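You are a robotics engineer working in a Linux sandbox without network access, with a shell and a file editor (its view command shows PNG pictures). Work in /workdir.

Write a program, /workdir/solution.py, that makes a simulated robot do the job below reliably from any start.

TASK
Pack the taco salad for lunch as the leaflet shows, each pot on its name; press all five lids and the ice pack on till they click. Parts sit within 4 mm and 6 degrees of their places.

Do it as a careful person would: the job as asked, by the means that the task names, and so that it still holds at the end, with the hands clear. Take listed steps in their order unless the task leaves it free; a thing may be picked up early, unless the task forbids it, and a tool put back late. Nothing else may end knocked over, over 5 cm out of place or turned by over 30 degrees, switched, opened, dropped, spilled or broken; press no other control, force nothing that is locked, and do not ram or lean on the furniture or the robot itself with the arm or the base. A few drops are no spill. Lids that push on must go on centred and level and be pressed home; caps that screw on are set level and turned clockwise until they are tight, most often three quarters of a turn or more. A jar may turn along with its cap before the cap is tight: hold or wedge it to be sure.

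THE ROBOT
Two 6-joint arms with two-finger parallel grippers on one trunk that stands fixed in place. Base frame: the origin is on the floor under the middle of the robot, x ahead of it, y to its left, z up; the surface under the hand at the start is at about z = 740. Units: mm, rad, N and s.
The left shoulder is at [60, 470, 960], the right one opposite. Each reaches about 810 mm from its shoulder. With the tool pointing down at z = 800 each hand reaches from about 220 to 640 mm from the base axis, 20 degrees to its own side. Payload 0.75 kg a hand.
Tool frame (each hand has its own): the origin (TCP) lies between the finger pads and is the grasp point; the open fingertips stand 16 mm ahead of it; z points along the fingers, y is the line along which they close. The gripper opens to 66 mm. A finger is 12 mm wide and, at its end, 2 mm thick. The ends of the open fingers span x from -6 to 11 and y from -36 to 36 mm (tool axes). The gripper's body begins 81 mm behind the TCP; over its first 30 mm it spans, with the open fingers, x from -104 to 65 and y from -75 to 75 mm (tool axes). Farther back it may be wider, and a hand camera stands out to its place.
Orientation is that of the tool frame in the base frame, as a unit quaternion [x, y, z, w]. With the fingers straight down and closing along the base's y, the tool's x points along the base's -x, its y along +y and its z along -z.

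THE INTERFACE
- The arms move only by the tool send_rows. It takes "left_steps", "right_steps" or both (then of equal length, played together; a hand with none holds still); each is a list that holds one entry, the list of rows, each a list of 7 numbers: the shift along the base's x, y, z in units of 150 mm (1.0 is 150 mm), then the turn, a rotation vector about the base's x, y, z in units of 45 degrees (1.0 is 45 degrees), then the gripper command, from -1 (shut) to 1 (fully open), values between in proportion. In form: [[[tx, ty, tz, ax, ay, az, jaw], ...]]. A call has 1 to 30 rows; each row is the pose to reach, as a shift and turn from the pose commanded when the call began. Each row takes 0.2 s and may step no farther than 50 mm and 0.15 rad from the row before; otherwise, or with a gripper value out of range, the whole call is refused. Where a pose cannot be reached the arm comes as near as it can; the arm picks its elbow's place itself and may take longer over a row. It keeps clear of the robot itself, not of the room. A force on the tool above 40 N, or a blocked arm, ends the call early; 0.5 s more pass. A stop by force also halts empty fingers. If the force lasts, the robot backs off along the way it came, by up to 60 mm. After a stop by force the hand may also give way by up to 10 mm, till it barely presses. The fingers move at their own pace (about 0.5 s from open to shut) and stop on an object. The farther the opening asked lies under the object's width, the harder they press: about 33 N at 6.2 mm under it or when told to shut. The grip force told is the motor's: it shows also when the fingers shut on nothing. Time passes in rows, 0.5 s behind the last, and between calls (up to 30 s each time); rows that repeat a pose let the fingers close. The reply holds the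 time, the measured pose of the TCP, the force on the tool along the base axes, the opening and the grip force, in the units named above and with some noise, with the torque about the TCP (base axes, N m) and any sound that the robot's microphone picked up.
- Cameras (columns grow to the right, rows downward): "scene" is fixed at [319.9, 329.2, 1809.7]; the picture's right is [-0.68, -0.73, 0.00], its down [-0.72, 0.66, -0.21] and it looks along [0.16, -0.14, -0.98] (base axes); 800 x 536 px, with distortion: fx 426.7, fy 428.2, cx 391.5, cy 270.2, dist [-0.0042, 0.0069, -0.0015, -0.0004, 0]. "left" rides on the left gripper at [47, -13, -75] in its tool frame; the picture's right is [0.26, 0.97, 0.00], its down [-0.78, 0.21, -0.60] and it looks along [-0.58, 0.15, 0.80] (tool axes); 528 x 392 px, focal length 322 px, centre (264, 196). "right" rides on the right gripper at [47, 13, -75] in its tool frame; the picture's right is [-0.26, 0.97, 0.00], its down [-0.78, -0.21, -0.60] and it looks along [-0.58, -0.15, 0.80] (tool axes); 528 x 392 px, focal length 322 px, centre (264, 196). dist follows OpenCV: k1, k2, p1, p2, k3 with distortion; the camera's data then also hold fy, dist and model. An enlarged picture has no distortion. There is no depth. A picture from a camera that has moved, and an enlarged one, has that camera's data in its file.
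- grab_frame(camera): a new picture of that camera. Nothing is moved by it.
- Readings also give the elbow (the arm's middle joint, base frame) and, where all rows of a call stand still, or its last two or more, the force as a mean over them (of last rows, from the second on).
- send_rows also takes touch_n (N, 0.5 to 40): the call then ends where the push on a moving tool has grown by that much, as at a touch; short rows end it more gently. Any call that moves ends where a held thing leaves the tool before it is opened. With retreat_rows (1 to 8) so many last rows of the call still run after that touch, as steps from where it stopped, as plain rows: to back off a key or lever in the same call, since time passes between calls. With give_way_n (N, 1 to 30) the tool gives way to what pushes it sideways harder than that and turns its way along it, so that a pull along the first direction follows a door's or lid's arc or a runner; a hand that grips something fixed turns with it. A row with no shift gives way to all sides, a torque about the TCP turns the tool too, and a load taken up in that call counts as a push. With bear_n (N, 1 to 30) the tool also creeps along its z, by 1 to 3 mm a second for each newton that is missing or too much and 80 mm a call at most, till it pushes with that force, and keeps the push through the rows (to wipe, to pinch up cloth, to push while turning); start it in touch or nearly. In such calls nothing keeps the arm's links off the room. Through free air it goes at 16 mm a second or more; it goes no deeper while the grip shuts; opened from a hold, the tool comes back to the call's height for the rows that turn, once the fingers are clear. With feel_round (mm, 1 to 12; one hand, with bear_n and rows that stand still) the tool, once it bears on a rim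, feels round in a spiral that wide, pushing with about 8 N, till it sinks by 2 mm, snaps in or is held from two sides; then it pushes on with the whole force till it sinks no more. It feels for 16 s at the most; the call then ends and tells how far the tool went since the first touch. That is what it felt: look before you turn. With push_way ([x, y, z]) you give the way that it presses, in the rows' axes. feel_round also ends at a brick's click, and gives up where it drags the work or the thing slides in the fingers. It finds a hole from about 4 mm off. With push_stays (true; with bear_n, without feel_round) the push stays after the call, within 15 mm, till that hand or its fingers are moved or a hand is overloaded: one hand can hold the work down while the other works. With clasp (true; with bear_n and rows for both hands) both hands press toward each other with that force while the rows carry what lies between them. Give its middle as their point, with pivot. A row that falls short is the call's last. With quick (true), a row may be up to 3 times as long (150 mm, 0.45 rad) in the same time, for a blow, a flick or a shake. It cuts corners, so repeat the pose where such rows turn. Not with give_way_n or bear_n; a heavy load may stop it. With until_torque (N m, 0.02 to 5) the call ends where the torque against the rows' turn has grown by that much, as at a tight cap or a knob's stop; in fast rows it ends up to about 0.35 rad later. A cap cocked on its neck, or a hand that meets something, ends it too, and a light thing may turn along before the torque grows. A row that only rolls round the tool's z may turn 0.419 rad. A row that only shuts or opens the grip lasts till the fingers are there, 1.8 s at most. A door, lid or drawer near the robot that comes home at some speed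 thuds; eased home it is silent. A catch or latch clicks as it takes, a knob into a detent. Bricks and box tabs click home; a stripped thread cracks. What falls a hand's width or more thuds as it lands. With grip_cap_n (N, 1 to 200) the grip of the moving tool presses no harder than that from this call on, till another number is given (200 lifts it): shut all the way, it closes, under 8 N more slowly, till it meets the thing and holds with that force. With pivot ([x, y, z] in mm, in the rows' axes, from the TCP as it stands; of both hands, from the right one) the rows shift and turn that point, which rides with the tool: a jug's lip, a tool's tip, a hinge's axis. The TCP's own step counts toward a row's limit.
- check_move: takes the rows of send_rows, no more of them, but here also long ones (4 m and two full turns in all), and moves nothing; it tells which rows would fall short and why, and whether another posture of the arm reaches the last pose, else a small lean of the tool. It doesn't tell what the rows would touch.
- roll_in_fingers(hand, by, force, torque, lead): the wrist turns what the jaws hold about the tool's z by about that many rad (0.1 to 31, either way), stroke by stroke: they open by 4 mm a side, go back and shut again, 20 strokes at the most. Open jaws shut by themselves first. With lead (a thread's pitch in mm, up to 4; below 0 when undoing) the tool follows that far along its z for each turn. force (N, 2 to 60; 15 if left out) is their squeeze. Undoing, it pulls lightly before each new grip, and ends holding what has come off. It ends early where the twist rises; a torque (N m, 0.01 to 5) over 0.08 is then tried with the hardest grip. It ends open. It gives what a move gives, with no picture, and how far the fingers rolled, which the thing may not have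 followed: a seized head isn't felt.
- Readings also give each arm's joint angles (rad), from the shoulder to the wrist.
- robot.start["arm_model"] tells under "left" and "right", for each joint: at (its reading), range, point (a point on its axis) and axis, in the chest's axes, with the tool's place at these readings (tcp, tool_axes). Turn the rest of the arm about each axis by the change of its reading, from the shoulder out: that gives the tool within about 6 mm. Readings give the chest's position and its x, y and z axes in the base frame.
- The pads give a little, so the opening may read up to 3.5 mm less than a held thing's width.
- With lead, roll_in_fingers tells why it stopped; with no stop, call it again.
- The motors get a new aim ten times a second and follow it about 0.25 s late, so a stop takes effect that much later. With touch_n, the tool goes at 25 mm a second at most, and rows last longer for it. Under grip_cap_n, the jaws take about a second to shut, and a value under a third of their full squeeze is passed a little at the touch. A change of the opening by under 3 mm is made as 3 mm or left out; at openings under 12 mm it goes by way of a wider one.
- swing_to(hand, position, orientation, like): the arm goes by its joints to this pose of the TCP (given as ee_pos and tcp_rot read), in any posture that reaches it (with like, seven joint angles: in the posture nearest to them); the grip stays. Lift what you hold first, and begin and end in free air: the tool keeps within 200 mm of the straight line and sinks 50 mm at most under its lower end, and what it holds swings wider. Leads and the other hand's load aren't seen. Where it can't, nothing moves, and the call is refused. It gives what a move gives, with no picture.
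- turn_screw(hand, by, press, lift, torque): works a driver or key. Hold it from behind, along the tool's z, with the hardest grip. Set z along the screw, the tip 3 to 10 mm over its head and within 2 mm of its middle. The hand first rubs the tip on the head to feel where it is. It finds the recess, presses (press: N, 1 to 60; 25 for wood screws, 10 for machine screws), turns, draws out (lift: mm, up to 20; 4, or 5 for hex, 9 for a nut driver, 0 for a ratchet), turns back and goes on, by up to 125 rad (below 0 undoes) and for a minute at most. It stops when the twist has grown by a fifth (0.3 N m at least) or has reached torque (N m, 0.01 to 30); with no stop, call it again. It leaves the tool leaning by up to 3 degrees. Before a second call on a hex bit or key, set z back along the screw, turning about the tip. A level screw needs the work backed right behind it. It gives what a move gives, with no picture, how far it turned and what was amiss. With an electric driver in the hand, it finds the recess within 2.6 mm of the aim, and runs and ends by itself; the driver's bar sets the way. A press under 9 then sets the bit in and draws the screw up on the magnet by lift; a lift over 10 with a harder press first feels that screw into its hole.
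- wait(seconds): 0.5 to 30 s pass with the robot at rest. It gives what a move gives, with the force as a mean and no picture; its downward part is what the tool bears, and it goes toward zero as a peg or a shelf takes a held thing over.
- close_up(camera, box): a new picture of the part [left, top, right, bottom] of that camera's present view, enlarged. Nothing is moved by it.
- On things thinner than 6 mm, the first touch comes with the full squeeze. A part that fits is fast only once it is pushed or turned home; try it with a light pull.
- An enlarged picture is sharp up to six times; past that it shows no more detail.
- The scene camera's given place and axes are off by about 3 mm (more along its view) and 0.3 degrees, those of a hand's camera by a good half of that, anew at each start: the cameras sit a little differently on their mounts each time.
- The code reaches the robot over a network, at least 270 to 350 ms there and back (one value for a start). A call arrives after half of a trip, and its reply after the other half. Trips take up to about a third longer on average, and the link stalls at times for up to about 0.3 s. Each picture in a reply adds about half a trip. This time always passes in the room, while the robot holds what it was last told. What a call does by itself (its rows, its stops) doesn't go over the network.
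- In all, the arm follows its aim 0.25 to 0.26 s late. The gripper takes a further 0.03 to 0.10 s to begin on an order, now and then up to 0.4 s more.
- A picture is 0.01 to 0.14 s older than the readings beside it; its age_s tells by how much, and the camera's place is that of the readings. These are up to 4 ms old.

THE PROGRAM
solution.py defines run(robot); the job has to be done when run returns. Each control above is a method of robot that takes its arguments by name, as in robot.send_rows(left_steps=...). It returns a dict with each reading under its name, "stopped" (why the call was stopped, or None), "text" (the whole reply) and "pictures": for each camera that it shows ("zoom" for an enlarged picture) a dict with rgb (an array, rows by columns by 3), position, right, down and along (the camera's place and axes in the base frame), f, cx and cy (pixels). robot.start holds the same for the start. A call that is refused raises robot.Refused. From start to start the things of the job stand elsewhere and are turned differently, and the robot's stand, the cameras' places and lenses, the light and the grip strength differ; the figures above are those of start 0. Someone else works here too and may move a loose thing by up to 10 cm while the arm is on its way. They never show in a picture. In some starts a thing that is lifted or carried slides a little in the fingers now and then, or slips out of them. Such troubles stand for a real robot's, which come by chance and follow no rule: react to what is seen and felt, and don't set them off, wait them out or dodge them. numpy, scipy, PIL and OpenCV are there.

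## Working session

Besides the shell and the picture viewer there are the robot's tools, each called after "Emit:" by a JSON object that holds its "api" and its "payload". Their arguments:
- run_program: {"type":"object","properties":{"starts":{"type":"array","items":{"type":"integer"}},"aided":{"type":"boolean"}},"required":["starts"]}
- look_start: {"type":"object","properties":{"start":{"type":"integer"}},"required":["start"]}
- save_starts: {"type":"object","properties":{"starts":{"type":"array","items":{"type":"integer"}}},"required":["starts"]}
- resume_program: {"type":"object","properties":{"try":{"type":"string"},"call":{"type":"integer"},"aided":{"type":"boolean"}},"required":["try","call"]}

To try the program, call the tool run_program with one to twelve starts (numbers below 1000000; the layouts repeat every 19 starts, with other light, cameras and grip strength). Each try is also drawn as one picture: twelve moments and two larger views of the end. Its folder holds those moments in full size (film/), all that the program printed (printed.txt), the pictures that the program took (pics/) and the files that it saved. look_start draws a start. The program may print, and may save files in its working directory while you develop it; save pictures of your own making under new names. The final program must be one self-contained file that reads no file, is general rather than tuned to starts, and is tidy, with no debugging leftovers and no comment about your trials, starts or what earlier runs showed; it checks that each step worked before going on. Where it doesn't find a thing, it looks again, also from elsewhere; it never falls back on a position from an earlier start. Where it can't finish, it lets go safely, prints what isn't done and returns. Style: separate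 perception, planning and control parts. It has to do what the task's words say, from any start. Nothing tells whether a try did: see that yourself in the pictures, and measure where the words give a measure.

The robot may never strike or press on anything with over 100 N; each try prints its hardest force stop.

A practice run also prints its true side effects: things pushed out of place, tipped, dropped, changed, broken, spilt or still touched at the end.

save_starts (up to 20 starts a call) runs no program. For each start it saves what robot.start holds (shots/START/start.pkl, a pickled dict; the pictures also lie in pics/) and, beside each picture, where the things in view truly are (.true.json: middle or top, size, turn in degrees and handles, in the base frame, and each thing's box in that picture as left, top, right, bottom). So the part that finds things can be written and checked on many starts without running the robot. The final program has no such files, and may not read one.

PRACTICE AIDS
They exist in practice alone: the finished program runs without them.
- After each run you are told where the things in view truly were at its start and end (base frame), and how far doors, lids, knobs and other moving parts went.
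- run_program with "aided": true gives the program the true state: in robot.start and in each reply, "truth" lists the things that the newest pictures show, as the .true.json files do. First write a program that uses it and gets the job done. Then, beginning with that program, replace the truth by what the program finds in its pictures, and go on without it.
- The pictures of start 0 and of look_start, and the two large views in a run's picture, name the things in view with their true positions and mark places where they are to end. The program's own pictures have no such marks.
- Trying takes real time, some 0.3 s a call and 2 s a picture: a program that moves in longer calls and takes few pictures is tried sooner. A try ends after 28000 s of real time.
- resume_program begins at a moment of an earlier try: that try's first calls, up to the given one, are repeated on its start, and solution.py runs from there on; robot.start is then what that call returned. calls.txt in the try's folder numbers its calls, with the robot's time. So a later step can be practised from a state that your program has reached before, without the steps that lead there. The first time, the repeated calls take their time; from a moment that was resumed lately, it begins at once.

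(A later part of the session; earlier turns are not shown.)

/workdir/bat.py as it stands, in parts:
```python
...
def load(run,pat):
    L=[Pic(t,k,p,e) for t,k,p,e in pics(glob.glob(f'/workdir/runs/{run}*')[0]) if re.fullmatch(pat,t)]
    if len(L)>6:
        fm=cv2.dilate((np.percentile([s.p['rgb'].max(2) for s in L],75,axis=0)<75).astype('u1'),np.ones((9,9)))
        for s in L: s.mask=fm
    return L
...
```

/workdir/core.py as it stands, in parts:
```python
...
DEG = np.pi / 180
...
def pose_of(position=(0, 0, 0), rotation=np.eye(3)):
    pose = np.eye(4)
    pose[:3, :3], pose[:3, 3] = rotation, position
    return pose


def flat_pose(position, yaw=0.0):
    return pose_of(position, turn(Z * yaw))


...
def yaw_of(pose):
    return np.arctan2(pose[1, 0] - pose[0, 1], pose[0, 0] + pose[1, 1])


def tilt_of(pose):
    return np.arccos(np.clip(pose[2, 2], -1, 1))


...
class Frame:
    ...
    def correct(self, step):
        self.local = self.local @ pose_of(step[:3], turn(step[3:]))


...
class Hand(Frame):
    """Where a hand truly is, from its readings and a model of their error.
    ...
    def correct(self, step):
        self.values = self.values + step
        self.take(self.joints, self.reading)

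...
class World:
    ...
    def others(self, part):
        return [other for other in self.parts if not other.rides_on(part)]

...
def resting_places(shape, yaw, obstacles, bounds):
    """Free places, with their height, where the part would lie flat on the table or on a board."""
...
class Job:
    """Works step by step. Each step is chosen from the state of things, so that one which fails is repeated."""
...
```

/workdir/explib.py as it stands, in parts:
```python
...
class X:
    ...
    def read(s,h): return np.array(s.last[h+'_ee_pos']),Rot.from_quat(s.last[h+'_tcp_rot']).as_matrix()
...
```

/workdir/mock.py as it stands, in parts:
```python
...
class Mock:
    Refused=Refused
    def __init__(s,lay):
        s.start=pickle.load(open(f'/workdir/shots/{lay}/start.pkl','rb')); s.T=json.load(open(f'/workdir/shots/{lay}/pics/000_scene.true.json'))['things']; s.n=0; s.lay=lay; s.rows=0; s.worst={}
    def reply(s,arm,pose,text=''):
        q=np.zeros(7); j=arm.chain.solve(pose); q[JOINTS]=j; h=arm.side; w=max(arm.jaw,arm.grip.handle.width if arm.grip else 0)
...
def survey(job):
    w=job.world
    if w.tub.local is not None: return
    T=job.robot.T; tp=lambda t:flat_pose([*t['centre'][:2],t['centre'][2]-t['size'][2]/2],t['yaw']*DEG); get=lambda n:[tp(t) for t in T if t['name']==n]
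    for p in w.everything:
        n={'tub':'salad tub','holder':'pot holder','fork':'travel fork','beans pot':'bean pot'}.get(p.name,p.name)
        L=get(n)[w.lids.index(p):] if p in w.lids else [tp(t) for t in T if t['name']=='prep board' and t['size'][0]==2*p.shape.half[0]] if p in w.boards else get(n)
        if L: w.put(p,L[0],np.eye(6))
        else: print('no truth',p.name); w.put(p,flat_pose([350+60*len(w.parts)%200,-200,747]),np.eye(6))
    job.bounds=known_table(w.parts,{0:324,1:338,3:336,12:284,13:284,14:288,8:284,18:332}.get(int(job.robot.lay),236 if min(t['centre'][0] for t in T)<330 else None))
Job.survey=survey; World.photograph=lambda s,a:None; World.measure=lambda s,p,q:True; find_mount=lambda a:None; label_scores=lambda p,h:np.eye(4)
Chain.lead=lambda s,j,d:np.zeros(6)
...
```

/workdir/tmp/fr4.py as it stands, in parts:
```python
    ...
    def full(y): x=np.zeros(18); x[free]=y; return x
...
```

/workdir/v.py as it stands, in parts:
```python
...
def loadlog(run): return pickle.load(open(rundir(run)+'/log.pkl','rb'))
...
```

View /workdir/tmp/sheet.png

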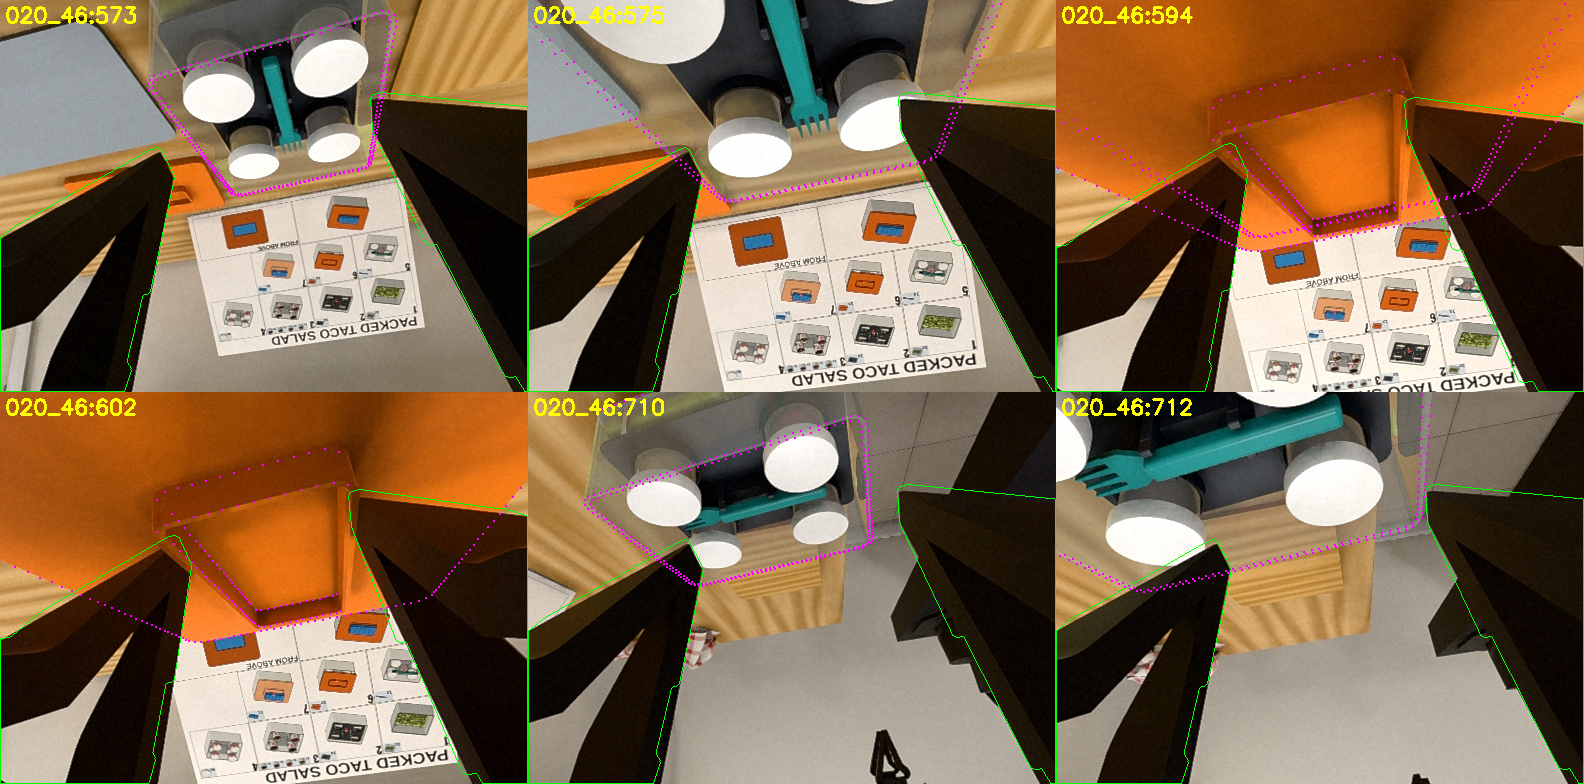

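```bash
cd /workdir && cat > tmp/t5.py <<'EOF'
from v import *
d=loadlog(sys.argv[1])
for f in d['fits']:
    tag,name,shape,guess,spread,hulls,pose,found,sought,cam=f
    if name in sys.argv[2].split(',') and sought>30:
        big=cv2.imdecode(d['pics'][tag]['jpg'],1).shape[1]>600 if tag in d['pics'] else None
        if len(sys.argv)<4 or big: print(tag,name,big,found,sought,np.round(pose[:3,3],1),round(yaw_of(pose)/DEG,1),round(tilt_of(pose)/DEG,1))
EOF
./r tmp/t5.py 020_46 tub,holder 1; ./r tmp/t5.py 020_46 tub | tail -32; cat src/45_sight.py
```

```text
11 holder True 219 291 [ 613.3  298.9  740.1] 89.8 0.1
11 holder True 281 295 [ 613.4  299.   740. ] -90.2 0.1
11 holder True 21 263 [ 291.7 -167.8  739.3] 174.6 0.0
11 holder True 13 271 [ 293.4 -164.8  739.3] -1.4 0.0
11 holder True 27 287 [ 381.5 -231.4  738.9] 93.2 0.0
11 holder True 23 290 [ 397.3 -235.8  740.6] -88.0 0.1
11 holder True 15 266 [ 285.8  523.4  740.8] 88.6 0.0
11 holder True 16 266 [ 285.8  523.7  740.6] -91.4 0.0
11 tub True 302 344 [ 582.4   70.1  737.2] 173.3 0.4
11 tub True 302 344 [ 582.4   70.1  737.2] -6.7 0.4
11 tub True 30 196 [ 771.  -446.8  740.6] -0.6 0.1
11 tub True 30 196 [ 771.  -446.8  740.6] 179.4 0.1
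11 tub True 41 216 [ 792.8 -272.5  741.3] 89.4 0.1
11 tub True 41 216 [ 792.8 -272.5  741.3] -90.6 0.1
11 tub True 45 307 [ 517.8 -439.5  742.7] 0.3 0.2
11 tub True 45 307 [ 517.8 -439.5  742.7] -179.7 0.2
136 holder True 248 298 [ 397.2   58.4  775.7] 5.3 0.1
136 holder True 248 298 [ 397.2   58.4  775.7] 5.3 0.1
693 holder True 429 515 [ 393.8   66.1  772.9] 6.6 0.3
693 holder True 429 515 [ 393.9   66.3  772.7] 6.6 0.3
11 tub True 302 344 [ 582.4   70.1  737.2] 173.3 0.4
11 tub True 302 344 [ 582.4   70.1  737.2] -6.7 0.4
11 tub True 30 196 [ 771.  -446.8  740.6] -0.6 0.1
11 tub True 30 196 [ 771.  -446.8  740.6] 179.4 0.1
11 tub True 41 216 [ 792.8 -272.5  741.3] 89.4 0.1
11 tub True 41 216 [ 792.8 -272.5  741.3] -90.6 0.1
11 tub True 45 307 [ 517.8 -439.5  742.7] 0.3 0.2
11 tub True 45 307 [ 517.8 -439.5  742.7] -179.7 0.2
48 tub False 234 272 [ 574.9   69.5  741.9] 173.5 0.3
48 tub False 233 272 [ 574.9   69.5  741.9] 173.5 0.3
51 tub False 58 79 [ 575.6   71.1  739.1] 173.4 0.1
51 tub False 60 79 [ 575.6   72.4  740. ] 173.4 0.1
64 tub False 170 191 [ 397.7   60.1  739. ] -174.3 0.2
64 tub False 170 191 [ 397.7   60.1  739. ] -174.3 0.2
67 tub False 182 187 [ 397.1   59.1  739.8] -174.2 0.4
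69 tub False 97 108 [ 397.4   59.7  739. ] -174.3 0.1
69 tub False 99 108 [ 397.5   59.7  739. ] -174.3 0.1
120 tub False 127 151 [ 397.1   59.   738.8] -174.5 0.2
120 tub False 128 151 [ 397.1   59.   738.8] -174.5 0.2
573 tub False 192 253 [ 398.3   58.2  738.5] -174.4 0.2
573 tub False 191 253 [ 398.3   58.2  738.5] -174.4 0.2
575 tub False 100 124 [ 397.5   58.4  739.1] -174.8 0.2
575 tub False 100 125 [ 397.6   58.4  739.1] -174.9 0.2
710 tub False 207 251 [ 392.    65.7  738. ] -173.2 0.2
710 tub False 206 251 [ 392.    65.7  737.9] -173.2 0.2
712 tub False 104 104 [ 391.8   63.6  737.5] -173.0 0.1


# =====================================================================================================
# Perception: the things of the job, and what pictures tell about them
# =====================================================================================================

SEARCH_MARGIN = spread_of(1, 1, 0.3, 0.3)
LEAST_SUPPORT = 0.55
MOST_SURPRISE = 25.0
IN_FINGERS = np.diag(np.square([0.8, 0.3, 0.8, 0.5 * DEG, 1 * DEG, 0.5 * DEG]))       # in the tool's axes
SLID_IN_FINGERS = np.diag(np.square([5, 0.5, 5, 2 * DEG, 9 * DEG, 2 * DEG]))


def doubt_about(shape, sideways, height, tilt):
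    return spread_of(sideways, height, tilt, min(sideways / shape.half[0] / DEG, 20))


def fit_noise(picture, shape, fit):
    """The part of a fit's error that more edge points would not lessen. It is largest along the line of sight."""
    sight = fit.pose[:3, 3] - picture.pose[:3, 3]
    distance = np.linalg.norm(sight)
    blur = (0.1 + 0.3 * distance / picture.focal) * (1 + 180 * (1 - fit.support) ** 2 / np.sqrt(fit.found))
    noise = spread_of(blur, blur, *[0.1 + blur / shape.half[0] / DEG / 2] * 2)
    noise[:3, :3] += np.outer(sight, sight) * (blur / 2 / min(shape.half)) ** 2
    return noise


def find_mount(arm):
    """Where the camera sits on the hand, from the open fingers in its picture; None if they do not show."""
    picture = Picture(arm.grab_frame(), HAND_CAMERA[arm.side])
    fit = fit_pose(picture, Fingers(arm.opening), np.eye(4), spread_of(2, 2, 0.25, 0.25))
    return inverse(fit.pose) @ HAND_CAMERA[arm.side] if fit.support > 0.6 else None


@dataclass
class Sighting:
    """A fit made on the assumption that this frame has moved by a step with the covariance `doubt`."""
    fit: Fit
    surprise: float
    frame: Frame
    doubt: np.ndarray

    def beats(self, other, margin):
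        if self.fit.support < 0.7 or self.fit.found < 15:
            return False
        gain = (self.fit.merit - other.fit.merit) / self.fit.sought
        return gain > margin or (gain > -0.08 and other.surprise > max(self.surprise, MOST_SURPRISE))


class World:
    def __init__(self, hands):
        self.tub, self.holder = Part('tub', Tub()), Part('holder', Holder())
        self.pots = {name: Part(f'{name.lower()} pot', Pot(colour)) for name, colour in FILLINGS.items()}
        self.lids = [Part('pot lid', PotLid()) for _ in self.pots]
        self.fork, self.tub_lid, self.ice = Part('fork', Fork()), Part('tub lid', TubLid()), Part('ice pack', IcePack())
        self.boards = [Part('grey board', Board((145.0, 85.0), (0.12, -0.26, -0.43))), Part('wooden board', Board((110.0, 80.0)))]
        self.everything = [self.tub_lid, self.holder, self.tub, *self.lids, self.ice, self.fork, *self.pots.values(), *self.boards]
        self.filter, self.scene = Filter(), Frame()
        for hand in hands:
            self.filter.loosen(hand, Hand.SPREAD)

    @property
    def parts(self):
        """All that lies at a known place and is not in a hand."""
        return [part for part in self.everything if part.local is not None and isinstance(part.root, Part)]

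    def others(self, part):
        return [other for other in self.parts if not other.rides_on(part)]

    def put(self, part, pose, spread, base=None):
        """Start the part's estimate anew."""
        part.base, part.local = base, pose if base is None else inverse(base.pose) @ pose
        part.checked = False
        self.filter.loosen(part, spread, kept=0)

    def lose(self, part):
        part.base, part.local, part.checked = None, None, False

    def put_in_hand(self, part, hand, grip):
        """The pads have squared and centred the part that was taken with this grip."""
        held = inverse(hand.pose) @ part.pose
        pinch = carry(held, grip[:3, 3])
        squared = pose_of(pinch * [1, 0, 1], turn(np.cross(held[:3, :3] @ grip[:3, 1], Y))) @ pose_of(-pinch) @ held
        to_part = lever(inverse(squared), np.zeros(3))
        self.put(part, hand.pose @ squared, to_part @ IN_FINGERS @ to_part.T, hand)

    def jostle(self, part):
        """Something touched the part, so that the large parts under it may have slid a little."""
        while part is not None:
            if part.shape.large:
                self.filter.loosen(part, doubt_about(part.shape, 1, 0, 0))
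            part = part.base

    # ---- pictures

    def photograph(self, arm):
        """A picture from a hand camera, with the fingers masked."""
        picture = Picture(arm.grab_frame())
        kept = arm.hand.fade()
        self.filter.loosen(arm.hand, Hand.SPREAD * (1 - kept ** 2), kept)
        picture.pose = arm.pose @ arm.mount
        fingers = finger_hulls(arm.grip.handle.width if arm.holding else arm.opening)
        picture.blocked = picture.mask_of([carry(arm.pose, hull) for hull in fingers], 0.7)
        return picture.fix_to(arm.hand)

    def scan_by_hand(self, arm):
        return scan_table(arm.robot, arm.side, self.photograph(arm)).fix_to(arm.hand)

    def scan_by_scene_camera(self, robot):
        picture = Picture(robot.grab_frame(camera='scene')['pictures']['scene'])
        if self.scene.local is None:
            self.scene.local = picture.told
            self.filter.loosen(self.scene, spread_of(4, 8, 0.35, 0.35))
        picture.pose = self.scene.pose
        return scan_table(robot, 'scene', picture).fix_to(self.scene)

    # ---- measuring

    def appearance(self, part):
        """The part's edges, with those of what sits well on the holder, less what other parts hide."""
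        if isinstance(part.root, Hand):
            return part.shape
        if self.ice.base is part:
            return FilledTubLid()
        members = [part] + [other for other in self.parts if part is self.holder and other.checked
                            and other is not part and other.rides_on(part)]
        bystanders = [other for other in self.parts if other not in members + self.boards + [self.tub]
                      and apart(other.pose, part.pose) < other.shape.half[0] + part.shape.half[0] + 30]
        to_part = inverse(part.pose)
        return Group(*([(other.shape, to_part @ other.pose) for other in parts] for parts in (members, bystanders)))

    def held_hulls(self, part):
        loads = [other for other in self.everything if other is not part and isinstance(other.root, Hand)]
        return [hull for load in loads for hull in load.shape.hulls(load.pose)]

    def doubts(self, part):
        """The ways in which the part may be farther from its estimate than was thought: (frame, covariance)."""
        if isinstance(part.root, Hand):
            to_part = lever(inverse(part.local), np.zeros(3))
            return [(part, to_part @ SLID_IN_FINGERS @ to_part.T * scale) for scale in (0.1, 1)]
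        doubts = [(part.root, doubt_about(part.root.shape, 7, 0, 0))]
        if not part.checked and (part.base is not None or not part.shape.large):
            doubts.append((part, doubt_about(part.shape, 5, 5, 3 if part.shape.large else 9)))
        return doubts

    def slopes(self, picture, part, point):
        return self.filter.slopes(part, point) - self.filter.slopes(picture.carrier, point)

    def absorb(self, picture, part, fit):
        noise = fit_noise(picture, part.shape, fit)
        swing = 0.12 * angle_between(part.pose[:3, 2], fit.pose[:3, 2])
        noise += np.diag(np.repeat([swing * np.linalg.norm(fit.pose[:3, 3] - picture.pose[:3, 3]), swing], 3) ** 2)
        self.filter.update(self.slopes(picture, part, fit.pose[:3, 3]), fit.information, fit.evidence(part.pose), noise)
        picture.pose = picture.carrier.pose @ picture.mount

    def measure(self, picture, part):
        """Correct the estimates from the part's edges near where it is expected. Returns True if it is
        seen there, False if it is not, and None if too little of that place is in view to tell.
        It takes a good view and a clearly better fit to show that the part has moved."""
        shape, pose, hulls = self.appearance(part), part.pose, self.held_hulls(part)
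        slopes = self.slopes(picture, part, pose[:3, 3])
        held = isinstance(part.root, Hand)

        def attempt(frame, doubt):
            effect = frame.effect(pose[:3, 3])
            spread = slopes @ self.filter.spread @ slopes.T + effect @ doubt @ effect.T
            fit = fit_pose(picture, shape, pose, 2 * spread + SEARCH_MARGIN, hulls)
            surprise = fit.surprise(pose, spread + fit_noise(picture, part.shape, fit)) if fit.support >= LEAST_SUPPORT else np.inf
            return Sighting(fit, surprise, frame, doubt)

        best = attempt(part, np.zeros((6, 6)))
        glimpse = best.fit.sought < (12 if held else 45)
        if glimpse and (best.fit.found < 15 or best.surprise > MOST_SURPRISE):
            return None
        for frame, doubt in self.doubts(part):
            if not glimpse and (best.fit.support < 0.93 + 0.04 * held or best.surprise > MOST_SURPRISE):
                other = attempt(frame, doubt)
                best = other if other.beats(best, 0.06 if held else 0.25) else best
        if best.surprise == np.inf:
            return False
        if best.doubt.any() or not picture.rough:
            self.filter.loosen(best.frame, best.doubt)
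            self.absorb(picture, part, best.fit)
        return True

    # ---- finding

    def landmark(self, part):
        """What shows best where this loose part is: itself, or the topmost large part on it."""
        return next((other for other in (self.tub_lid, self.holder) if other.rides_on(part)), part)

    def find(self, view, part, found):
        """Seek a loose part all over the view, apart from those found already; return whether it is there."""
        mark = self.landmark(part)
        shape = mark.shape if mark is part else self.appearance(mark)
        floor = mark.pose[2, 3] if mark is not part else TABLE if part.shape.large else TABLE + 5
        hulls = [hull for other in found if other not in self.boards for hull in other.shape.hulls(other.pose)]
        loose = [other for other in found if other.base is None and not other.shape.large]
        options = []
        for score, pose in likely_poses(view, mark.shape, floor, hulls):
            if part in self.boards and sum(other.lies_over(part.shape, pose) for other in loose) < 2:
                continue
            slopes = self.filter.slopes(view.carrier, pose[:3, 3])
            camera = slopes @ self.filter.spread @ slopes.T
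            sight = (pose - view.pose)[:3, 3] / (pose - view.pose)[2, 3]
            spread = spread_of(5, 2, 0.2, 3) + block_diag(np.outer(sight, sight) * camera[2, 2], camera[3:, 3:])
            for yaw in (0, np.pi)[:1 + (len(mark.shape.turns) <= 2)]:
                fit = fit_pose(view, shape, pose @ spin(yaw), spread, hulls if part in self.boards else ())
                as_before = mark.local is not None and fit.pose[:3, 0] @ mark.pose[:3, 0] > 0
                if fit.found >= 25 and score + fit.support > mark.shape.least_match:
                    options.append((score + fit.support + 0.06 * as_before, fit))
        if not options:
            return False
        fit = max(options, key=lambda option: option[0])[1]
        pose = flat_pose([*fit.pose[:2, 3], floor], yaw_of(fit.pose))
        if mark is not part:
            pose = levelled(pose @ inverse(mark.pose) @ part.pose)
        self.put(part, pose, doubt_about(part.shape, 100, *((0.3, 0.05) if part.shape.large else (3, 1))))
        self.absorb(view, mark, fit)
        return True

    def find_all(self, view, missing):
        """Look for these loose parts, first where they were and then everywhere; return those still missing."""
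        missing = [part for part in missing if part.local is None or not self.measure(view, self.landmark(part))]
        for part in list(missing):
            if self.find(view, part, [other for other in self.parts if other.root not in missing]):
                missing.remove(part)
        return missing
```

View /workdir/runs/020_start46/film.png

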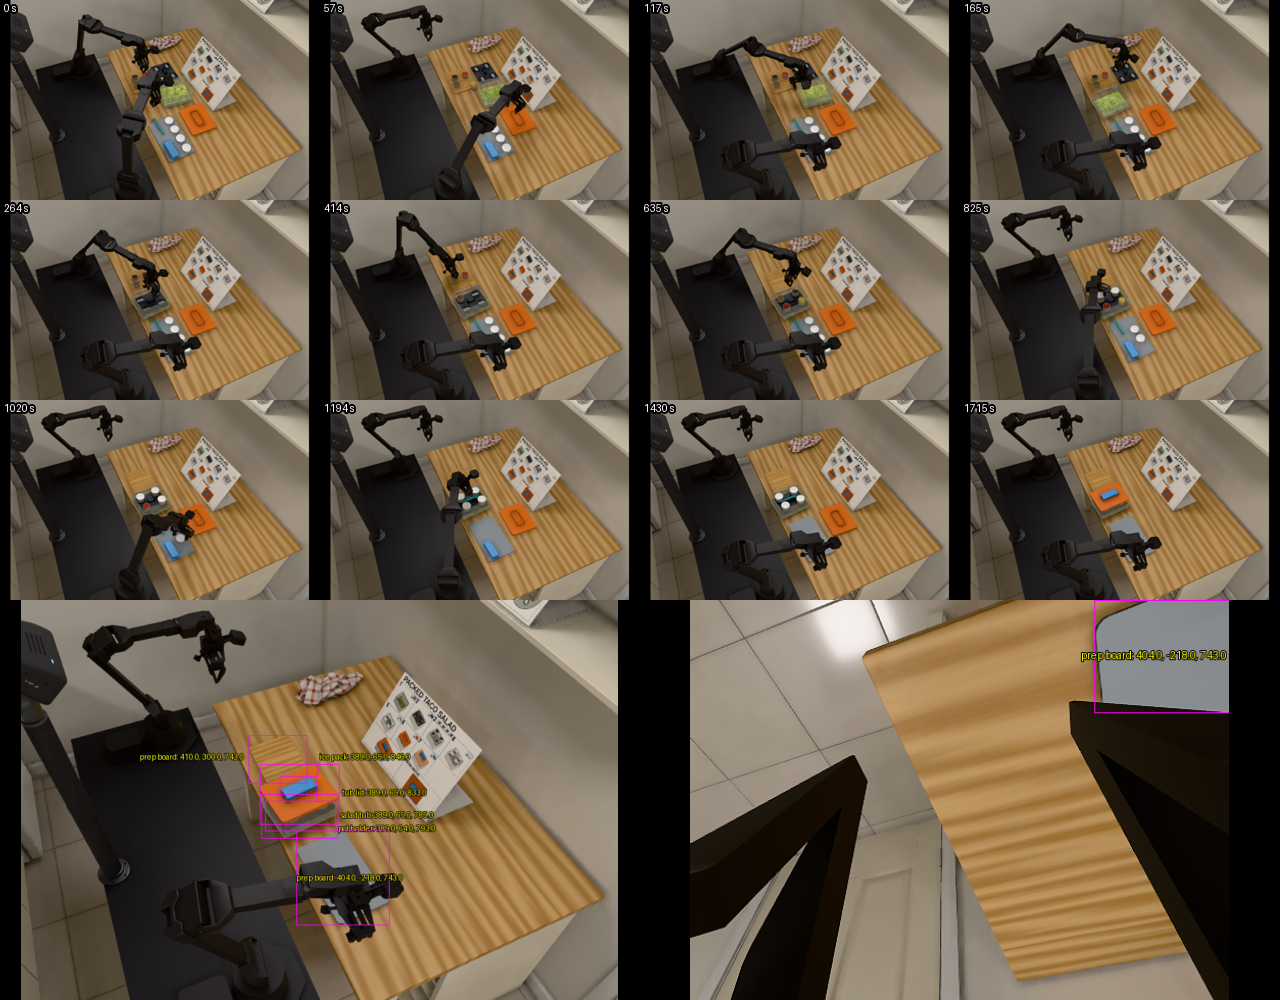

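```bash
cd /workdir && cat src/35_estimation.py; grep -n "TUB" runs/020_start*/trace.txt; grep -n -B3 "held thing left" runs/020_start*/trace.txt | cut -c1-190 | grep -v Trouble
```

```text
# =====================================================================================================
# Perception: what is known of the poses, and how well
# =====================================================================================================

class Frame:
    """An estimated pose, kept in the frame of the base that it rides on. Its error is a step in its own axes."""

    def __init__(self, local=None):
        self.local, self.base = local, None

    @property
    def pose(self):
        return self.local if self.base is None else self.base.pose @ self.local

    @property
    def root(self):
        return self if self.base is None else self.base.root

    def rides_on(self, other):
        return self is other or (self.base is not None and self.base.rides_on(other))

    def effect(self, point):
        return lever(self.pose, point)

    def correct(self, step):
        self.local = self.local @ pose_of(step[:3], turn(step[3:]))


class Part(Frame):
    def __init__(self, name, shape):
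        super().__init__()
        self.name, self.shape = name, shape
        self.checked = False        # whether it has been seen to sit well on its base

    def distance(self, points):
        return self.shape.distance(carry(inverse(self.pose), points))

    def lies_over(self, shape, pose):
        """Whether the part's middle is within the outline of that shape at that pose."""
        return outline_distance(carry(inverse(pose), self.pose[:3, 3]), shape.half, shape.corner) < 0


class Hand(Frame):
    """Where a hand truly is, from its readings and a model of their error.

    The parameters: a shift in the base frame, a shift in the tool frame, offsets of the six joints, further
    offsets of the joints that only turn the hand, and a small pose step that holds near this posture alone.
    """
    SPREAD = np.diag(np.square(np.r_[4, 4, 4, 2, 2, 2, np.full(6, 0.6 * DEG), np.array([0.3, 0.5, 0.5, 4, 4, 5]) * DEG,
                                     np.full(3, 0.6), np.full(3, 0.15 * DEG)]))

    def __init__(self, chain):
        super().__init__()
        self.chain = chain
        self.values = np.zeros(len(self.SPREAD))
        self.joints = self.reading = None
        self.seen_at = np.zeros(6)

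    def error(self, joints, values=None):
        """The pose step from the read pose of the hand to the true one."""
        values = self.values if values is None else values
        read = self.chain.forward(joints)
        position = self.chain.forward(joints + values[6:12])[:3, 3] + values[:3] + read[:3, :3] @ values[3:6]
        rotation = self.chain.forward(joints + values[6:12] + values[12:18])[:3, :3]
        return step_between(read, pose_of(position, rotation)) + values[18:]

    def take(self, joints, reading):
        self.joints, self.reading = joints, reading
        self.local = nudged(reading, self.error(joints))

    def effect(self, point):
        error = self.error(self.joints)
        slopes = np.transpose([(self.error(self.joints, self.values + 1e-4 * axis) - error) / 1e-4
                               for axis in np.eye(len(self.values))])
        return lever(pose_of(self.pose[:3, 3]), point) @ slopes

    def correct(self, step):
        self.values = self.values + step
        self.take(self.joints, self.reading)

    def fade(self):
        """Forget of the local pose step as much as the arm has moved since the last call; return the shares kept."""
        kept = np.ones(len(self.values))
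        kept[18:] = np.exp(-np.linalg.norm(self.joints - self.seen_at) / 0.8)
        self.seen_at = self.joints
        self.correct(self.values * (kept - 1))
        return kept


class Filter:
    """One Kalman filter for the errors of all frames, so that each picture corrects both hand and part."""

    def __init__(self):
        self.slots, self.spread = {}, np.zeros((0, 0))

    def loosen(self, frame, spread, kept=1.0):
        """Add to a frame's covariance, after scaling down its old error."""
        if frame not in self.slots:
            self.slots[frame] = slice(len(self.spread), len(self.spread) + len(spread))
            self.spread = np.pad(self.spread, (0, len(spread)))
        slot = self.slots[frame]
        self.spread[slot] *= np.reshape(kept, (-1, 1))
        self.spread[:, slot] *= kept
        self.spread[slot, slot] += spread

    def slopes(self, frame, point):
        """How the errors move something that rides on this frame at this point."""
        slopes = np.zeros((6, len(self.spread)))
        while frame is not None:
            slopes[:, self.slots[frame]] = frame.effect(point)
            frame = frame.base
        return slopes

    def update(self, slopes, information, evidence, noise):
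        """Take in a measurement, given in information form and with this further noise."""
        reach = self.spread @ slopes.T
        gain = reach @ np.linalg.inv(np.eye(6) + information @ (slopes @ reach + noise))
        self.spread = self.spread - gain @ information @ reach.T
        self.spread = (self.spread + self.spread.T) / 2
        for frame, slot in self.slots.items():
            if frame.local is not None:
                frame.correct(gain[slot] @ evidence)
runs/020_start38/trace.txt:37: TUB [621.8 155.8 740.0 y171 t0.0] -> [528.5 160.1 740.0 y159 t0.0]
runs/020_start39/trace.txt:37: TUB [640.7 150.8 740.0 y13 t0.0] -> [452.2 124.5 740.0 y1 t0.0]
runs/020_start40/trace.txt:37: TUB [505.6 47.8 740.0 y82 t0.0] -> [365.0 43.0 740.0 y106 t0.0]
runs/020_start41/trace.txt:37: TUB [567.0 89.9 740.0 y8 t0.0] -> [448.2 66.1 740.0 y-4 t0.0]
runs/020_start44/trace.txt:37: TUB [531.6 50.1 740.0 y101 t0.0] -> [382.6 47.2 740.0 y77 t0.0]
runs/020_start46/trace.txt:44: TUB [575.9 70.1 740.0 y173 t0.0] -> [396.7 56.2 740.0 y-175 t0.0]
runs/020_start47/trace.txt:37: TUB [539.0 191.6 740.0 y172 t0.0] -> [342.5 184.3 740.0 y-176 t0.0]
runs/020_start47/trace.txt:58: TUB [539.0 191.9 740.0 y172 t0.0] -> [342.5 184.4 740.0 y-176 t0.0]
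runs/020_start49/trace.txt:37: TUB [554.2 5.0 740.0 y155 t0.0] -> [397.4 -1.7 740.0 y179 t0.0]
runs/020_start50/trace.txt:37: TUB [580.5 42.5 740.0 y166 t0.0] -> [466.9 40.4 740.0 y-158 t0.0]
runs/020_start51/trace.txt:37: TUB [590.4 45.7 740.0 y6 t0.0] -> [403.7 25.6 740.0 y6 t0.0]
runs/020_start53/trace.txt:37: TUB [502.4 -69.1 740.0 y91 t0.0] -> [333.5 -30.5 740.0 y91 t0.0]
runs/020_start56/trace.txt:37: TUB [603.5 149.2 740.0 y92 t0.0] -> [529.4 160.2 740.0 y104 t0.0]
runs/020_start40/trace.txt-181-  #224 l low z 791.4 err [-0.2 -0.5  0.9 -0.   0.   0. ] F [ 0.2  0.6 -0.1]
runs/020_start40/trace.txt-182-  #225 l shut -> 45.1
runs/020_start40/trace.txt-183-   #227 see cheese pot(held) True *77/79 [-0.  -0.   0.2 -0.3  0.1 -0. ] -> [410.8 225.8 771.5 y2 t0.1]
runs/020_start40/trace.txt:184:   #229 TEXT stopped in row 6 (left hand): the held thing left the tool; the commanded pose is now the measured one
--
runs/020_start49/trace.txt-128-  #155 l set z 789.6 err [-1.6 -1.1  0.1 -0.3 -0.1 -0.2] F [ 0.3 -1.  -0.6]
runs/020_start49/trace.txt-129-  #156 l shut -> 45.1
runs/020_start49/trace.txt-130-   #158 see beans pot(held) True *80/80 [ 0.4  0.8  0.2  2.4  0.1 -0. ] -> [378.5 140.6 770.5 y-0 t1.9]
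runs/020_start49/trace.txt:131:   #159 TEXT stopped in row 6 (left hand): the held thing left the tool; the commanded pose is now the measured one
--
runs/020_start56/trace.txt-120-  #143 l low z 790.8 err [ 0.6  0.5  0.2 -0.1 -0.3  0.2] F [-2.   0.7  0. ]
runs/020_start56/trace.txt-121-  #144 l shut -> 44.8
runs/020_start56/trace.txt-122-   #146 see beans pot(held) True *76/79 76/79 76/79 [ 1.4  0.1  0.2 -0.  -0.2 -0. ] -> [449.3 418.0 770.6 y-3 t0.3]
runs/020_start56/trace.txt:123:   #147 TEXT stopped in row 4 (left hand): the held thing left the tool; the commanded pose is now the measured one
--
runs/020_start56/trace.txt-604-  #782 r low z 770.4 err [-1.  -0.1 -1.4 -0.   0.3  0.3] F [-4.8 -2.   1. ]
runs/020_start56/trace.txt-605-  #783 r low z 766.0 err [ 0.2  0.3  0.4  0.1 -0.1 -0.2] F [-2.7 -1.8 -0.9]
runs/020_start56/trace.txt-606-  #784 r shut -> 45.2
runs/020_start56/trace.txt:607:   #785 TEXT stopped in row 6 (right hand): the held thing left the tool; the commanded pose is now the measured one
```

```bash
cd /workdir && python3 - <<'EOF'
s=open('mock.py').read()
s=s.replace("""    def __init__(s,lay):
        s.start""","""    def __init__(s,lay):
        lay,_,seed=lay.partition(':'); s.rng=np.random.default_rng([int(lay),int(seed)]) if seed else None
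        s.start""")
s=s.replace("""    job.bounds=known""","""    rng=job.robot.rng
    if rng:
        for a in job.arms: a.hand.correct(rng.normal(size=24)*np.sqrt(np.diag(Hand.SPREAD))*np.r_[np.full(12,.4),np.full(6,.85),np.zeros(6)])
        for p in w.everything: p.local=pose_of([*rng.normal(size=2)*1.5,0])@p.local
    job.bounds=known""")
s=s.replace("""Job.survey=survey;""","""    if rng and rng.random()<.7:
        p=rng.choice([p for p in w.everything if p not in w.boards]); P=resting_places(p.shape,yaw_of(p.pose),w.others(p),job.bounds); P=P[np.linalg.norm(P-p.pose[:3,3],axis=1)<100]
        if len(P): q=P[rng.integers(len(P))]; print(f'[{p.name} by {(q-p.pose[:3,3])[:2]}]',end=' '); p.local=flat_pose(q,yaw_of(p.pose))
Job.survey=survey;""")
open('mock.py','w').write(s)
EOF
./r -c pass; (python3 mock.py 3 3:1 3:2 3:3 3:4 3:5 > tmp/m1.txt 2>&1 &  python3 mock.py 12 12:1 12:2 12:3 12:4 12:5 > tmp/m2.txt 2>&1; wait); cat tmp/m1.txt tmp/m2.txt
```

```text
3 no truth wooden board
ho:L6p(1) mi:L12(1) be:L12(1) to:L18(2) ch:L6(2) po:R30(5) po:R18(3) po:R18(5) po:R6(1) fo:R24(3) tu:R30(6) ic:R24(3) The lunch is packed.
   tub [390.3  61.7] -172 calls 365 rows 3010 {'carry pot lid/wooden board': -3.5} 16
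3:1 no truth wooden board
ho:L12p(1) mi:L18(1) be:L12(1) to:L18(2) ch:L6(2) po:R30(6) po:R18(3) po:R24(4) po:R6(1) fo:R24(3) tu:R30(6) ic:R24(4) The lunch is packed.
   tub [388.9  60.9] -172 calls 366 rows 3030 {'carry pot lid/wooden board': -2.8, 'carry ice pack/wooden board': -0.3} 15
3:2 no truth wooden board
[holder by [ 45.3 -20.4]] ho:L18p(2) mi:L12(1) be:L12(1) to:L6(2) ch:L6(2) po:R36(8) po:R18(3) po:R24(4) po:R6(1) fo:R24(4) tu:R30(6) ic:R24(5) The lunch is packed.
   tub [389.6  62.8] -172 calls 363 rows 2984 {'carry pot lid/wooden board': -4.7, 'carry tub lid/tub lid': -0.0} 15
3:3 no truth wooden board
ho:L6(1) mi:L6(2) be:L12(2) to:L12(1) ch:L18(1) po:R36(8) po:R18(4) po:R24(4) po:R6(1) fo:R18(6)> fo:R24(26) tu:R36(10) ic:R30(7) The lunch is packed.
   tub [388.2  61.5] -172 calls 390 rows 3323 {'carry pot lid/wooden board': -0.5, 'carry fork/wooden board': -3.8} 33
3:4 no truth wooden board
[pot lid by [-18.3  -2.9]] ho:L6p(1) mi:L12(1) be:L12(1) to:L18(2) ch:L6(2) po:R36(8) po:R18(3) po:R24(6) po:R6(2) fo:R24(4) tu:R36(10) ic:R30(5) The lunch is packed.
   tub [390.5  59.9] -172 calls 366 rows 3055 {'carry holder/holder': -0.2, 'carry pot lid/grey board': -1.6, 'carry pot lid/tomato pot': -8.6, 'carry pot lid/cheese pot': -7.3, 'carry pot lid/wooden board': -5.9, 'carry pot lid/mince pot': -7.8, 'carry fork/grey board': -0.8, 'carry fork/wooden board': -0.1, 'carry tub lid/tub lid': -3.6, 'carry ice pack/wooden board': -1.3} 16
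3:5 no truth wooden board
[tub lid by [-31.5 -37.8]] ho:L6p(1) mi:L12(1) be:L12(1) to:L18(2) ch:L6(2) po:R30(4) po:R12(2) po:R12(5) po:R6(1) fo:R18(2) tu:R24(2) ic:R18(2) The lunch is packed.
   tub [388.8  60.8] -172 calls 364 rows 2946 {'carry holder/holder': -1.7, 'carry pot lid/grey board': -0.6, 'carry pot lid/wooden board': -3.6, 'carry pot lid/mince pot': -7.1, 'carry pot lid/beans pot': -7.5, 'carry fork/grey board': -0.6, 'carry fork/wooden board': -0.4, 'carry tub lid/tub lid': -0.6, 'carry ice pack/wooden board': -2.4} 15
12 ho:L6(1) mi:L6(2) be:L12(2) to:L12(1) ch:L12(1) po:R30(5) po:R36(8) po:R6(1) po:R18(3) fo:L18(3) tu:R18p(5) ic:R36(12) The lunch is packed.
   tub [398.8  77.6] -2 calls 377 rows 3136 {} 20
12:1 [beans pot by [-11.8  34.4]] ho:L12(1) mi:L6(2) be:L6(2) to:L18(1) ch:L24(2) po:R36(8) po:R18(3) po:R24(5) po:R6(1) fo:R18(2) tu:R24(2) ic:R24(3) The lunch is packed.
   tub [468.5  30.5] 10 calls 366 rows 3024 {'carry pot lid/grey board': -3.2, 'carry pot lid/beans pot': -12.9, 'carry pot lid/mince pot': -12.0, 'carry pot lid/cheese pot': -12.2, 'carry pot lid/tomato pot': -10.8, 'carry fork/grey board': -2.8, 'carry fork/holder': -0.9, 'carry tub lid/tub lid': -4.1, 'carry ice pack/ice pack': -1.9} 12
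12:2 [mince pot by [ 37.6 -30.6]] ho:L0(0) mi:L6(2) be:L12(2) to:L12(1) ch:L12(1) po:R30(5) po:R36(8) po:R6(1) po:R18(3) fo:L12(2) tu:R18p(5) ic:R0(1)> ic:L30(4) The lunch is packed.
   tub [398.8  80.8] -2 calls 395 rows 3290 {'carry holder/holder': -1.5, 'carry pot lid/grey board': -4.1, 'carry pot lid/mince pot': -10.9, 'carry pot lid/beans pot': -11.1, 'carry pot lid/tomato pot': -11.4, 'carry pot lid/cheese pot': -11.2, 'carry fork/grey board': -2.4, 'carry tub lid/tub lid': -4.1} 20
12:3 [pot lid by [-20.  -20.2]] ho:L0(0) mi:L6(2) be:L6(2) to:L12(1) ch:L12(1) po:R24(3) po:R36(8) po:R6(1) po:R18(2) fo:L12(2) tu:R18p(5) ic:R0(0)> ic:L24(3) The lunch is packed.
   tub [398.8  76.2] -2 calls 392 rows 3218 {'carry pot lid/grey board': -0.8, 'carry pot lid/mince pot': -7.0, 'carry pot lid/tomato pot': -7.3, 'carry pot lid/cheese pot': -7.0, 'carry tub lid/tub lid': -0.3} 18
12:4 [mince pot by [ 15.  -45.2]] ho:L6(1) mi:L6(2) be:L6(2) to:L18(1) ch:L18(1) fo:R0(0)> po:R0(0)> po:L6(2) po:R18(5) po:R0(0)> po:L18(1) po:R12(3) fo:R30(5) tu:R24(4) ic:R30(6) The lunch is packed.
   tub [454.8  46.4] 22 calls 427 rows 3538 {'carry pot lid/tub': -3.2} 44
12:5 ho:L0(0) mi:L6(2) be:L12(2) to:L12(1) ch:L12(1) po:R36(8) po:R0(0)> po:L6(6) po:R12(2) po:R24(3) fo:L12(3) tu:R24p(6) ic:R0(0)> ic:L30(4) The lunch is packed.
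   tub [398.8  78.5] -2 calls 416 rows 3476 {'carry cheese pot/cheese pot': -0.7, 'carry pot lid/grey board': -5.2, 'carry pot lid/mince pot': -8.6, 'carry pot lid/tub': -5.5, 'carry pot lid/tomato pot': -8.4, 'carry pot lid/cheese pot': -8.1, 'carry fork/fork': -0.6, 'carry tub lid/tub lid': -1.0, 'carry tub lid/tub*': 1.9, 'carry ice pack/ice pack': -0.7} 23
```

```bash
cd /workdir && python3 - <<'EOF'
import json
for l in range(19):
    T=json.load(open(f'shots/{l}/pics/000_scene.true.json'))['things']
    names=[t['name'] for t in T]
    need={'salad tub':1,'pot holder':1,'mince pot':1,'bean pot':1,'tomato pot':1,'cheese pot':1,'travel fork':1,'pot lid':4,'tub lid':1,'ice pack':1,'prep board':2}
    miss={k:v-names.count(k) for k,v in need.items() if names.count(k)<v}
    allT=[]
    for c in ('left','right'):
        try: allT+=json.load(open(f'shots/{l}/pics/000_{c}.true.json'))['things']
        except Exception as e: pass
    print(l,miss,[ (t['name'],t['centre'],t['size']) for t in allT if t['name'] in miss][:4])
print(T[0])
EOF
grep -h "find .*board True\|find fork True" runs/020_start*/trace.txt runs/019_start*/printed.txt | head -70 | awk '{printf "%s | ", $0} NR%3==0{print ""}' | cut -c1-260
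```

```text
0 {} []
1 {} []
2 {} []
3 {'prep board': 1} [('prep board', [456.0, -183.0, 743.0], [290.0, 170.0, 7.0]), ('prep board', [456.0, -183.0, 743.0], [290.0, 170.0, 7.0])]
4 {} []
5 {} []
6 {} []
7 {} []
8 {} []
9 {} []
10 {} []
11 {} []
12 {} []
13 {} []
14 {} []
15 {} []
16 {} []
17 {} []
18 {} []
{'name': 'salad tub', 'centre': [604.0, 149.0, 785.0], 'size': [200.0, 160.0, 90.0], 'yaw': -89.0, 'tilt': 0, 'foot_top_z': [740.0, 830.0], 'box': [263, 158, 388, 290]}
   #11 find fork True 86/95 [432.8 26.8 745.1 y98 t0.4] |    #11 find grey board True 83/84 [461.0 -137.2 740.0 y90 t0.0] |    #11 find wooden board True 85/86 [435.9 389.9 739.9 y94 t0.0] | 
   #14 find fork True 95/95 [447.1 -62.8 744.9 y89 t0.4] |    #14 find grey board True 101/101 [464.3 -135.3 739.9 y91 t0.0] |    #14 find wooden board True 67/83 [463.1 397.1 740.0 y90 t0.0] | 
   #14 find fork True 95/95 [285.2 -91.8 745.0 y106 t0.3] |    #14 find grey board True 103/103 [350.2 -241.5 740.0 y95 t0.0] |    #14 find wooden board True 71/80 [361.9 299.0 740.0 y90 t0.0] | 
   #11 find fork True 95/95 [410.3 -118.5 745.1 y-86 t0.2] |    #11 find grey board True 103/103 [453.9 -184.0 740.0 y94 t0.0] |    #11 find wooden board True 60/72 [462.2 353.7 740.0 y88 t0.0] | 
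   #14 find fork True 95/95 [345.3 -126.4 745.0 y-71 t0.0] |    #14 find grey board True 89/89 [409.7 -232.3 740.0 y92 t0.0] |    #14 find wooden board True 59/74 [393.0 326.9 740.0 y0 t0.0] | 
   #11 find grey board True 65/110 [410.3 -221.3 740.0 y93 t0.0] |    #11 find wooden board True 50/82 [369.7 297.6 740.0 y90 t0.0] |    #25 find fork True 78/78 [358.2 -117.3 745.1 y99 t0.2] | 
   #14 find fork True 95/95 [282.6 4.4 745.0 y65 t0.4] |    #14 find grey board True 74/104 [355.7 -71.2 740.0 y90 t0.0] |    #14 find wooden board True 54/77 [317.6 446.6 740.0 y90 t0.0] | 
   #11 find fork True 95/95 [353.0 -210.9 745.0 y-88 t0.2] |    #11 find grey board True 104/104 [394.7 -277.3 740.0 y92 t0.0] |    #11 find wooden board True 60/66 [408.2 251.1 740.0 y90 t0.0] | 
   #11 find fork True 95/95 [345.2 -95.7 745.0 y81 t0.2] |    #11 find grey board True 86/86 [415.9 -237.2 740.0 y90 t0.0] |    #11 find wooden board True 59/71 [410.9 295.6 740.0 y90 t0.0] | 
   #14 find fork True 95/95 [360.0 -148.0 745.0 y124 t0.5] |    #14 find grey board True 94/95 [413.2 -231.9 740.0 y90 t0.0] |    #14 find wooden board True 62/77 [412.3 285.6 740.0 y88 t0.0] | 
   #9 find fork True 95/95 [323.2 -225.3 744.9 y107 t0.1] |    #9 find grey board True 94/94 [365.3 -334.3 740.0 y90 t0.0] |    #9 find wooden board True 54/79 [386.8 225.7 740.0 y0 t0.0] | 
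   #11 find fork True 86/95 [435.4 27.4 745.2 y94 t0.4] |    #11 find grey board True 99/99 [463.4 -135.6 740.0 y91 t0.0] |    #11 find wooden board True 77/79 [475.7 400.4 739.9 y78 t0.0] | 
   #14 find fork True 131/131 [428.4 28.5 745.1 y98 t0.4] |    #14 find grey board True 82/84 [455.7 -131.9 740.0 y90 t0.0] |    #14 find wooden board True 61/85 [434.2 392.3 740.0 y94 t0.0] | 
   #9 find fork True 131/131 [446.9 -61.6 744.9 y90 t0.2] |    #9 find grey board True 99/101 [464.1 -133.5 740.0 y91 t0.0] |    #9 find wooden board True 76/84 [459.3 399.6 739.9 y90 t0.0] | 
   #11 find fork True 128/131 [412.2 -120.6 745.4 y-87 t0.7] |    #11 find grey board True 103/104 [456.1 -189.2 740.0 y93 t0.0] |    #17 find wooden board True 44/76 [415.9 346.9 740.0 y89 t0.0] | 
   #327 find wooden board True 35/55 [414.8 132.5 740.0 y89 t0.0] |    #14 find fork True 128/131 [302.9 -156.2 745.1 y120 t0.6] |    #14 find grey board True 90/92 [366.4 -229.8 740.0 y87 t0.0] | 
   #14 find wooden board True 52/84 [343.7 324.9 740.0 y0 t0.0] |    #11 find fork True 131/131 [319.2 -222.9 745.1 y-91 t0.6] |    #11 find grey board True 89/91 [357.2 -292.3 740.0 y89 t0.0] | 
   #11 find wooden board True 78/84 [341.4 227.7 739.9 y88 t0.0] |    #11 find fork True 131/131 [368.4 -118.3 745.2 y94 t1.0] |    #11 find grey board True 97/100 [406.0 -225.1 740.0 y92 t0.0] | 
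   #11 find wooden board True 72/80 [408.9 296.9 740.0 y90 t0.0] |    #11 find fork True 131/131 [280.3 7.5 745.0 y66 t0.3] |    #17 find wooden board True 64/70 [362.8 453.2 740.0 y89 t0.0] | 
   #25 find grey board True 30/43 [428.7 -128.7 740.0 y-0 t0.0] |    #90 find grey board True 81/97 [355.5 -65.7 740.0 y-90 t0.0] |    #9 find fork True 131/131 [302.4 -118.9 745.2 y97 t1.0] | 
   #9 find grey board True 101/101 [372.8 -224.0 740.0 y90 t0.0] |    #9 find wooden board True 73/85 [360.4 286.6 740.0 y85 t0.0] |    #11 find fork True 131/131 [341.8 -98.1 744.9 y80 t0.0] | 
   #11 find grey board True 87/88 [412.1 -237.0 740.0 y90 t0.0] |    #11 find wooden board True 52/85 [363.5 294.7 740.0 y90 t0.0] |    #9 find fork True 126/131 [377.2 -167.6 745.4 y-90 t0.8] | 
   #9 find grey board True 69/71 [417.2 -236.7 740.0 y90 t0.0] |    #9 find wooden board True 54/71 [418.5 295.3 740.0 y93 t0.0] |    #9 find fork True 131/131 [311.2 -162.3 745.0 y-87 t0.3] | 
   #9 find grey board True 98/100 [355.8 -226.4 739.9 y94 t0.0] | 
```

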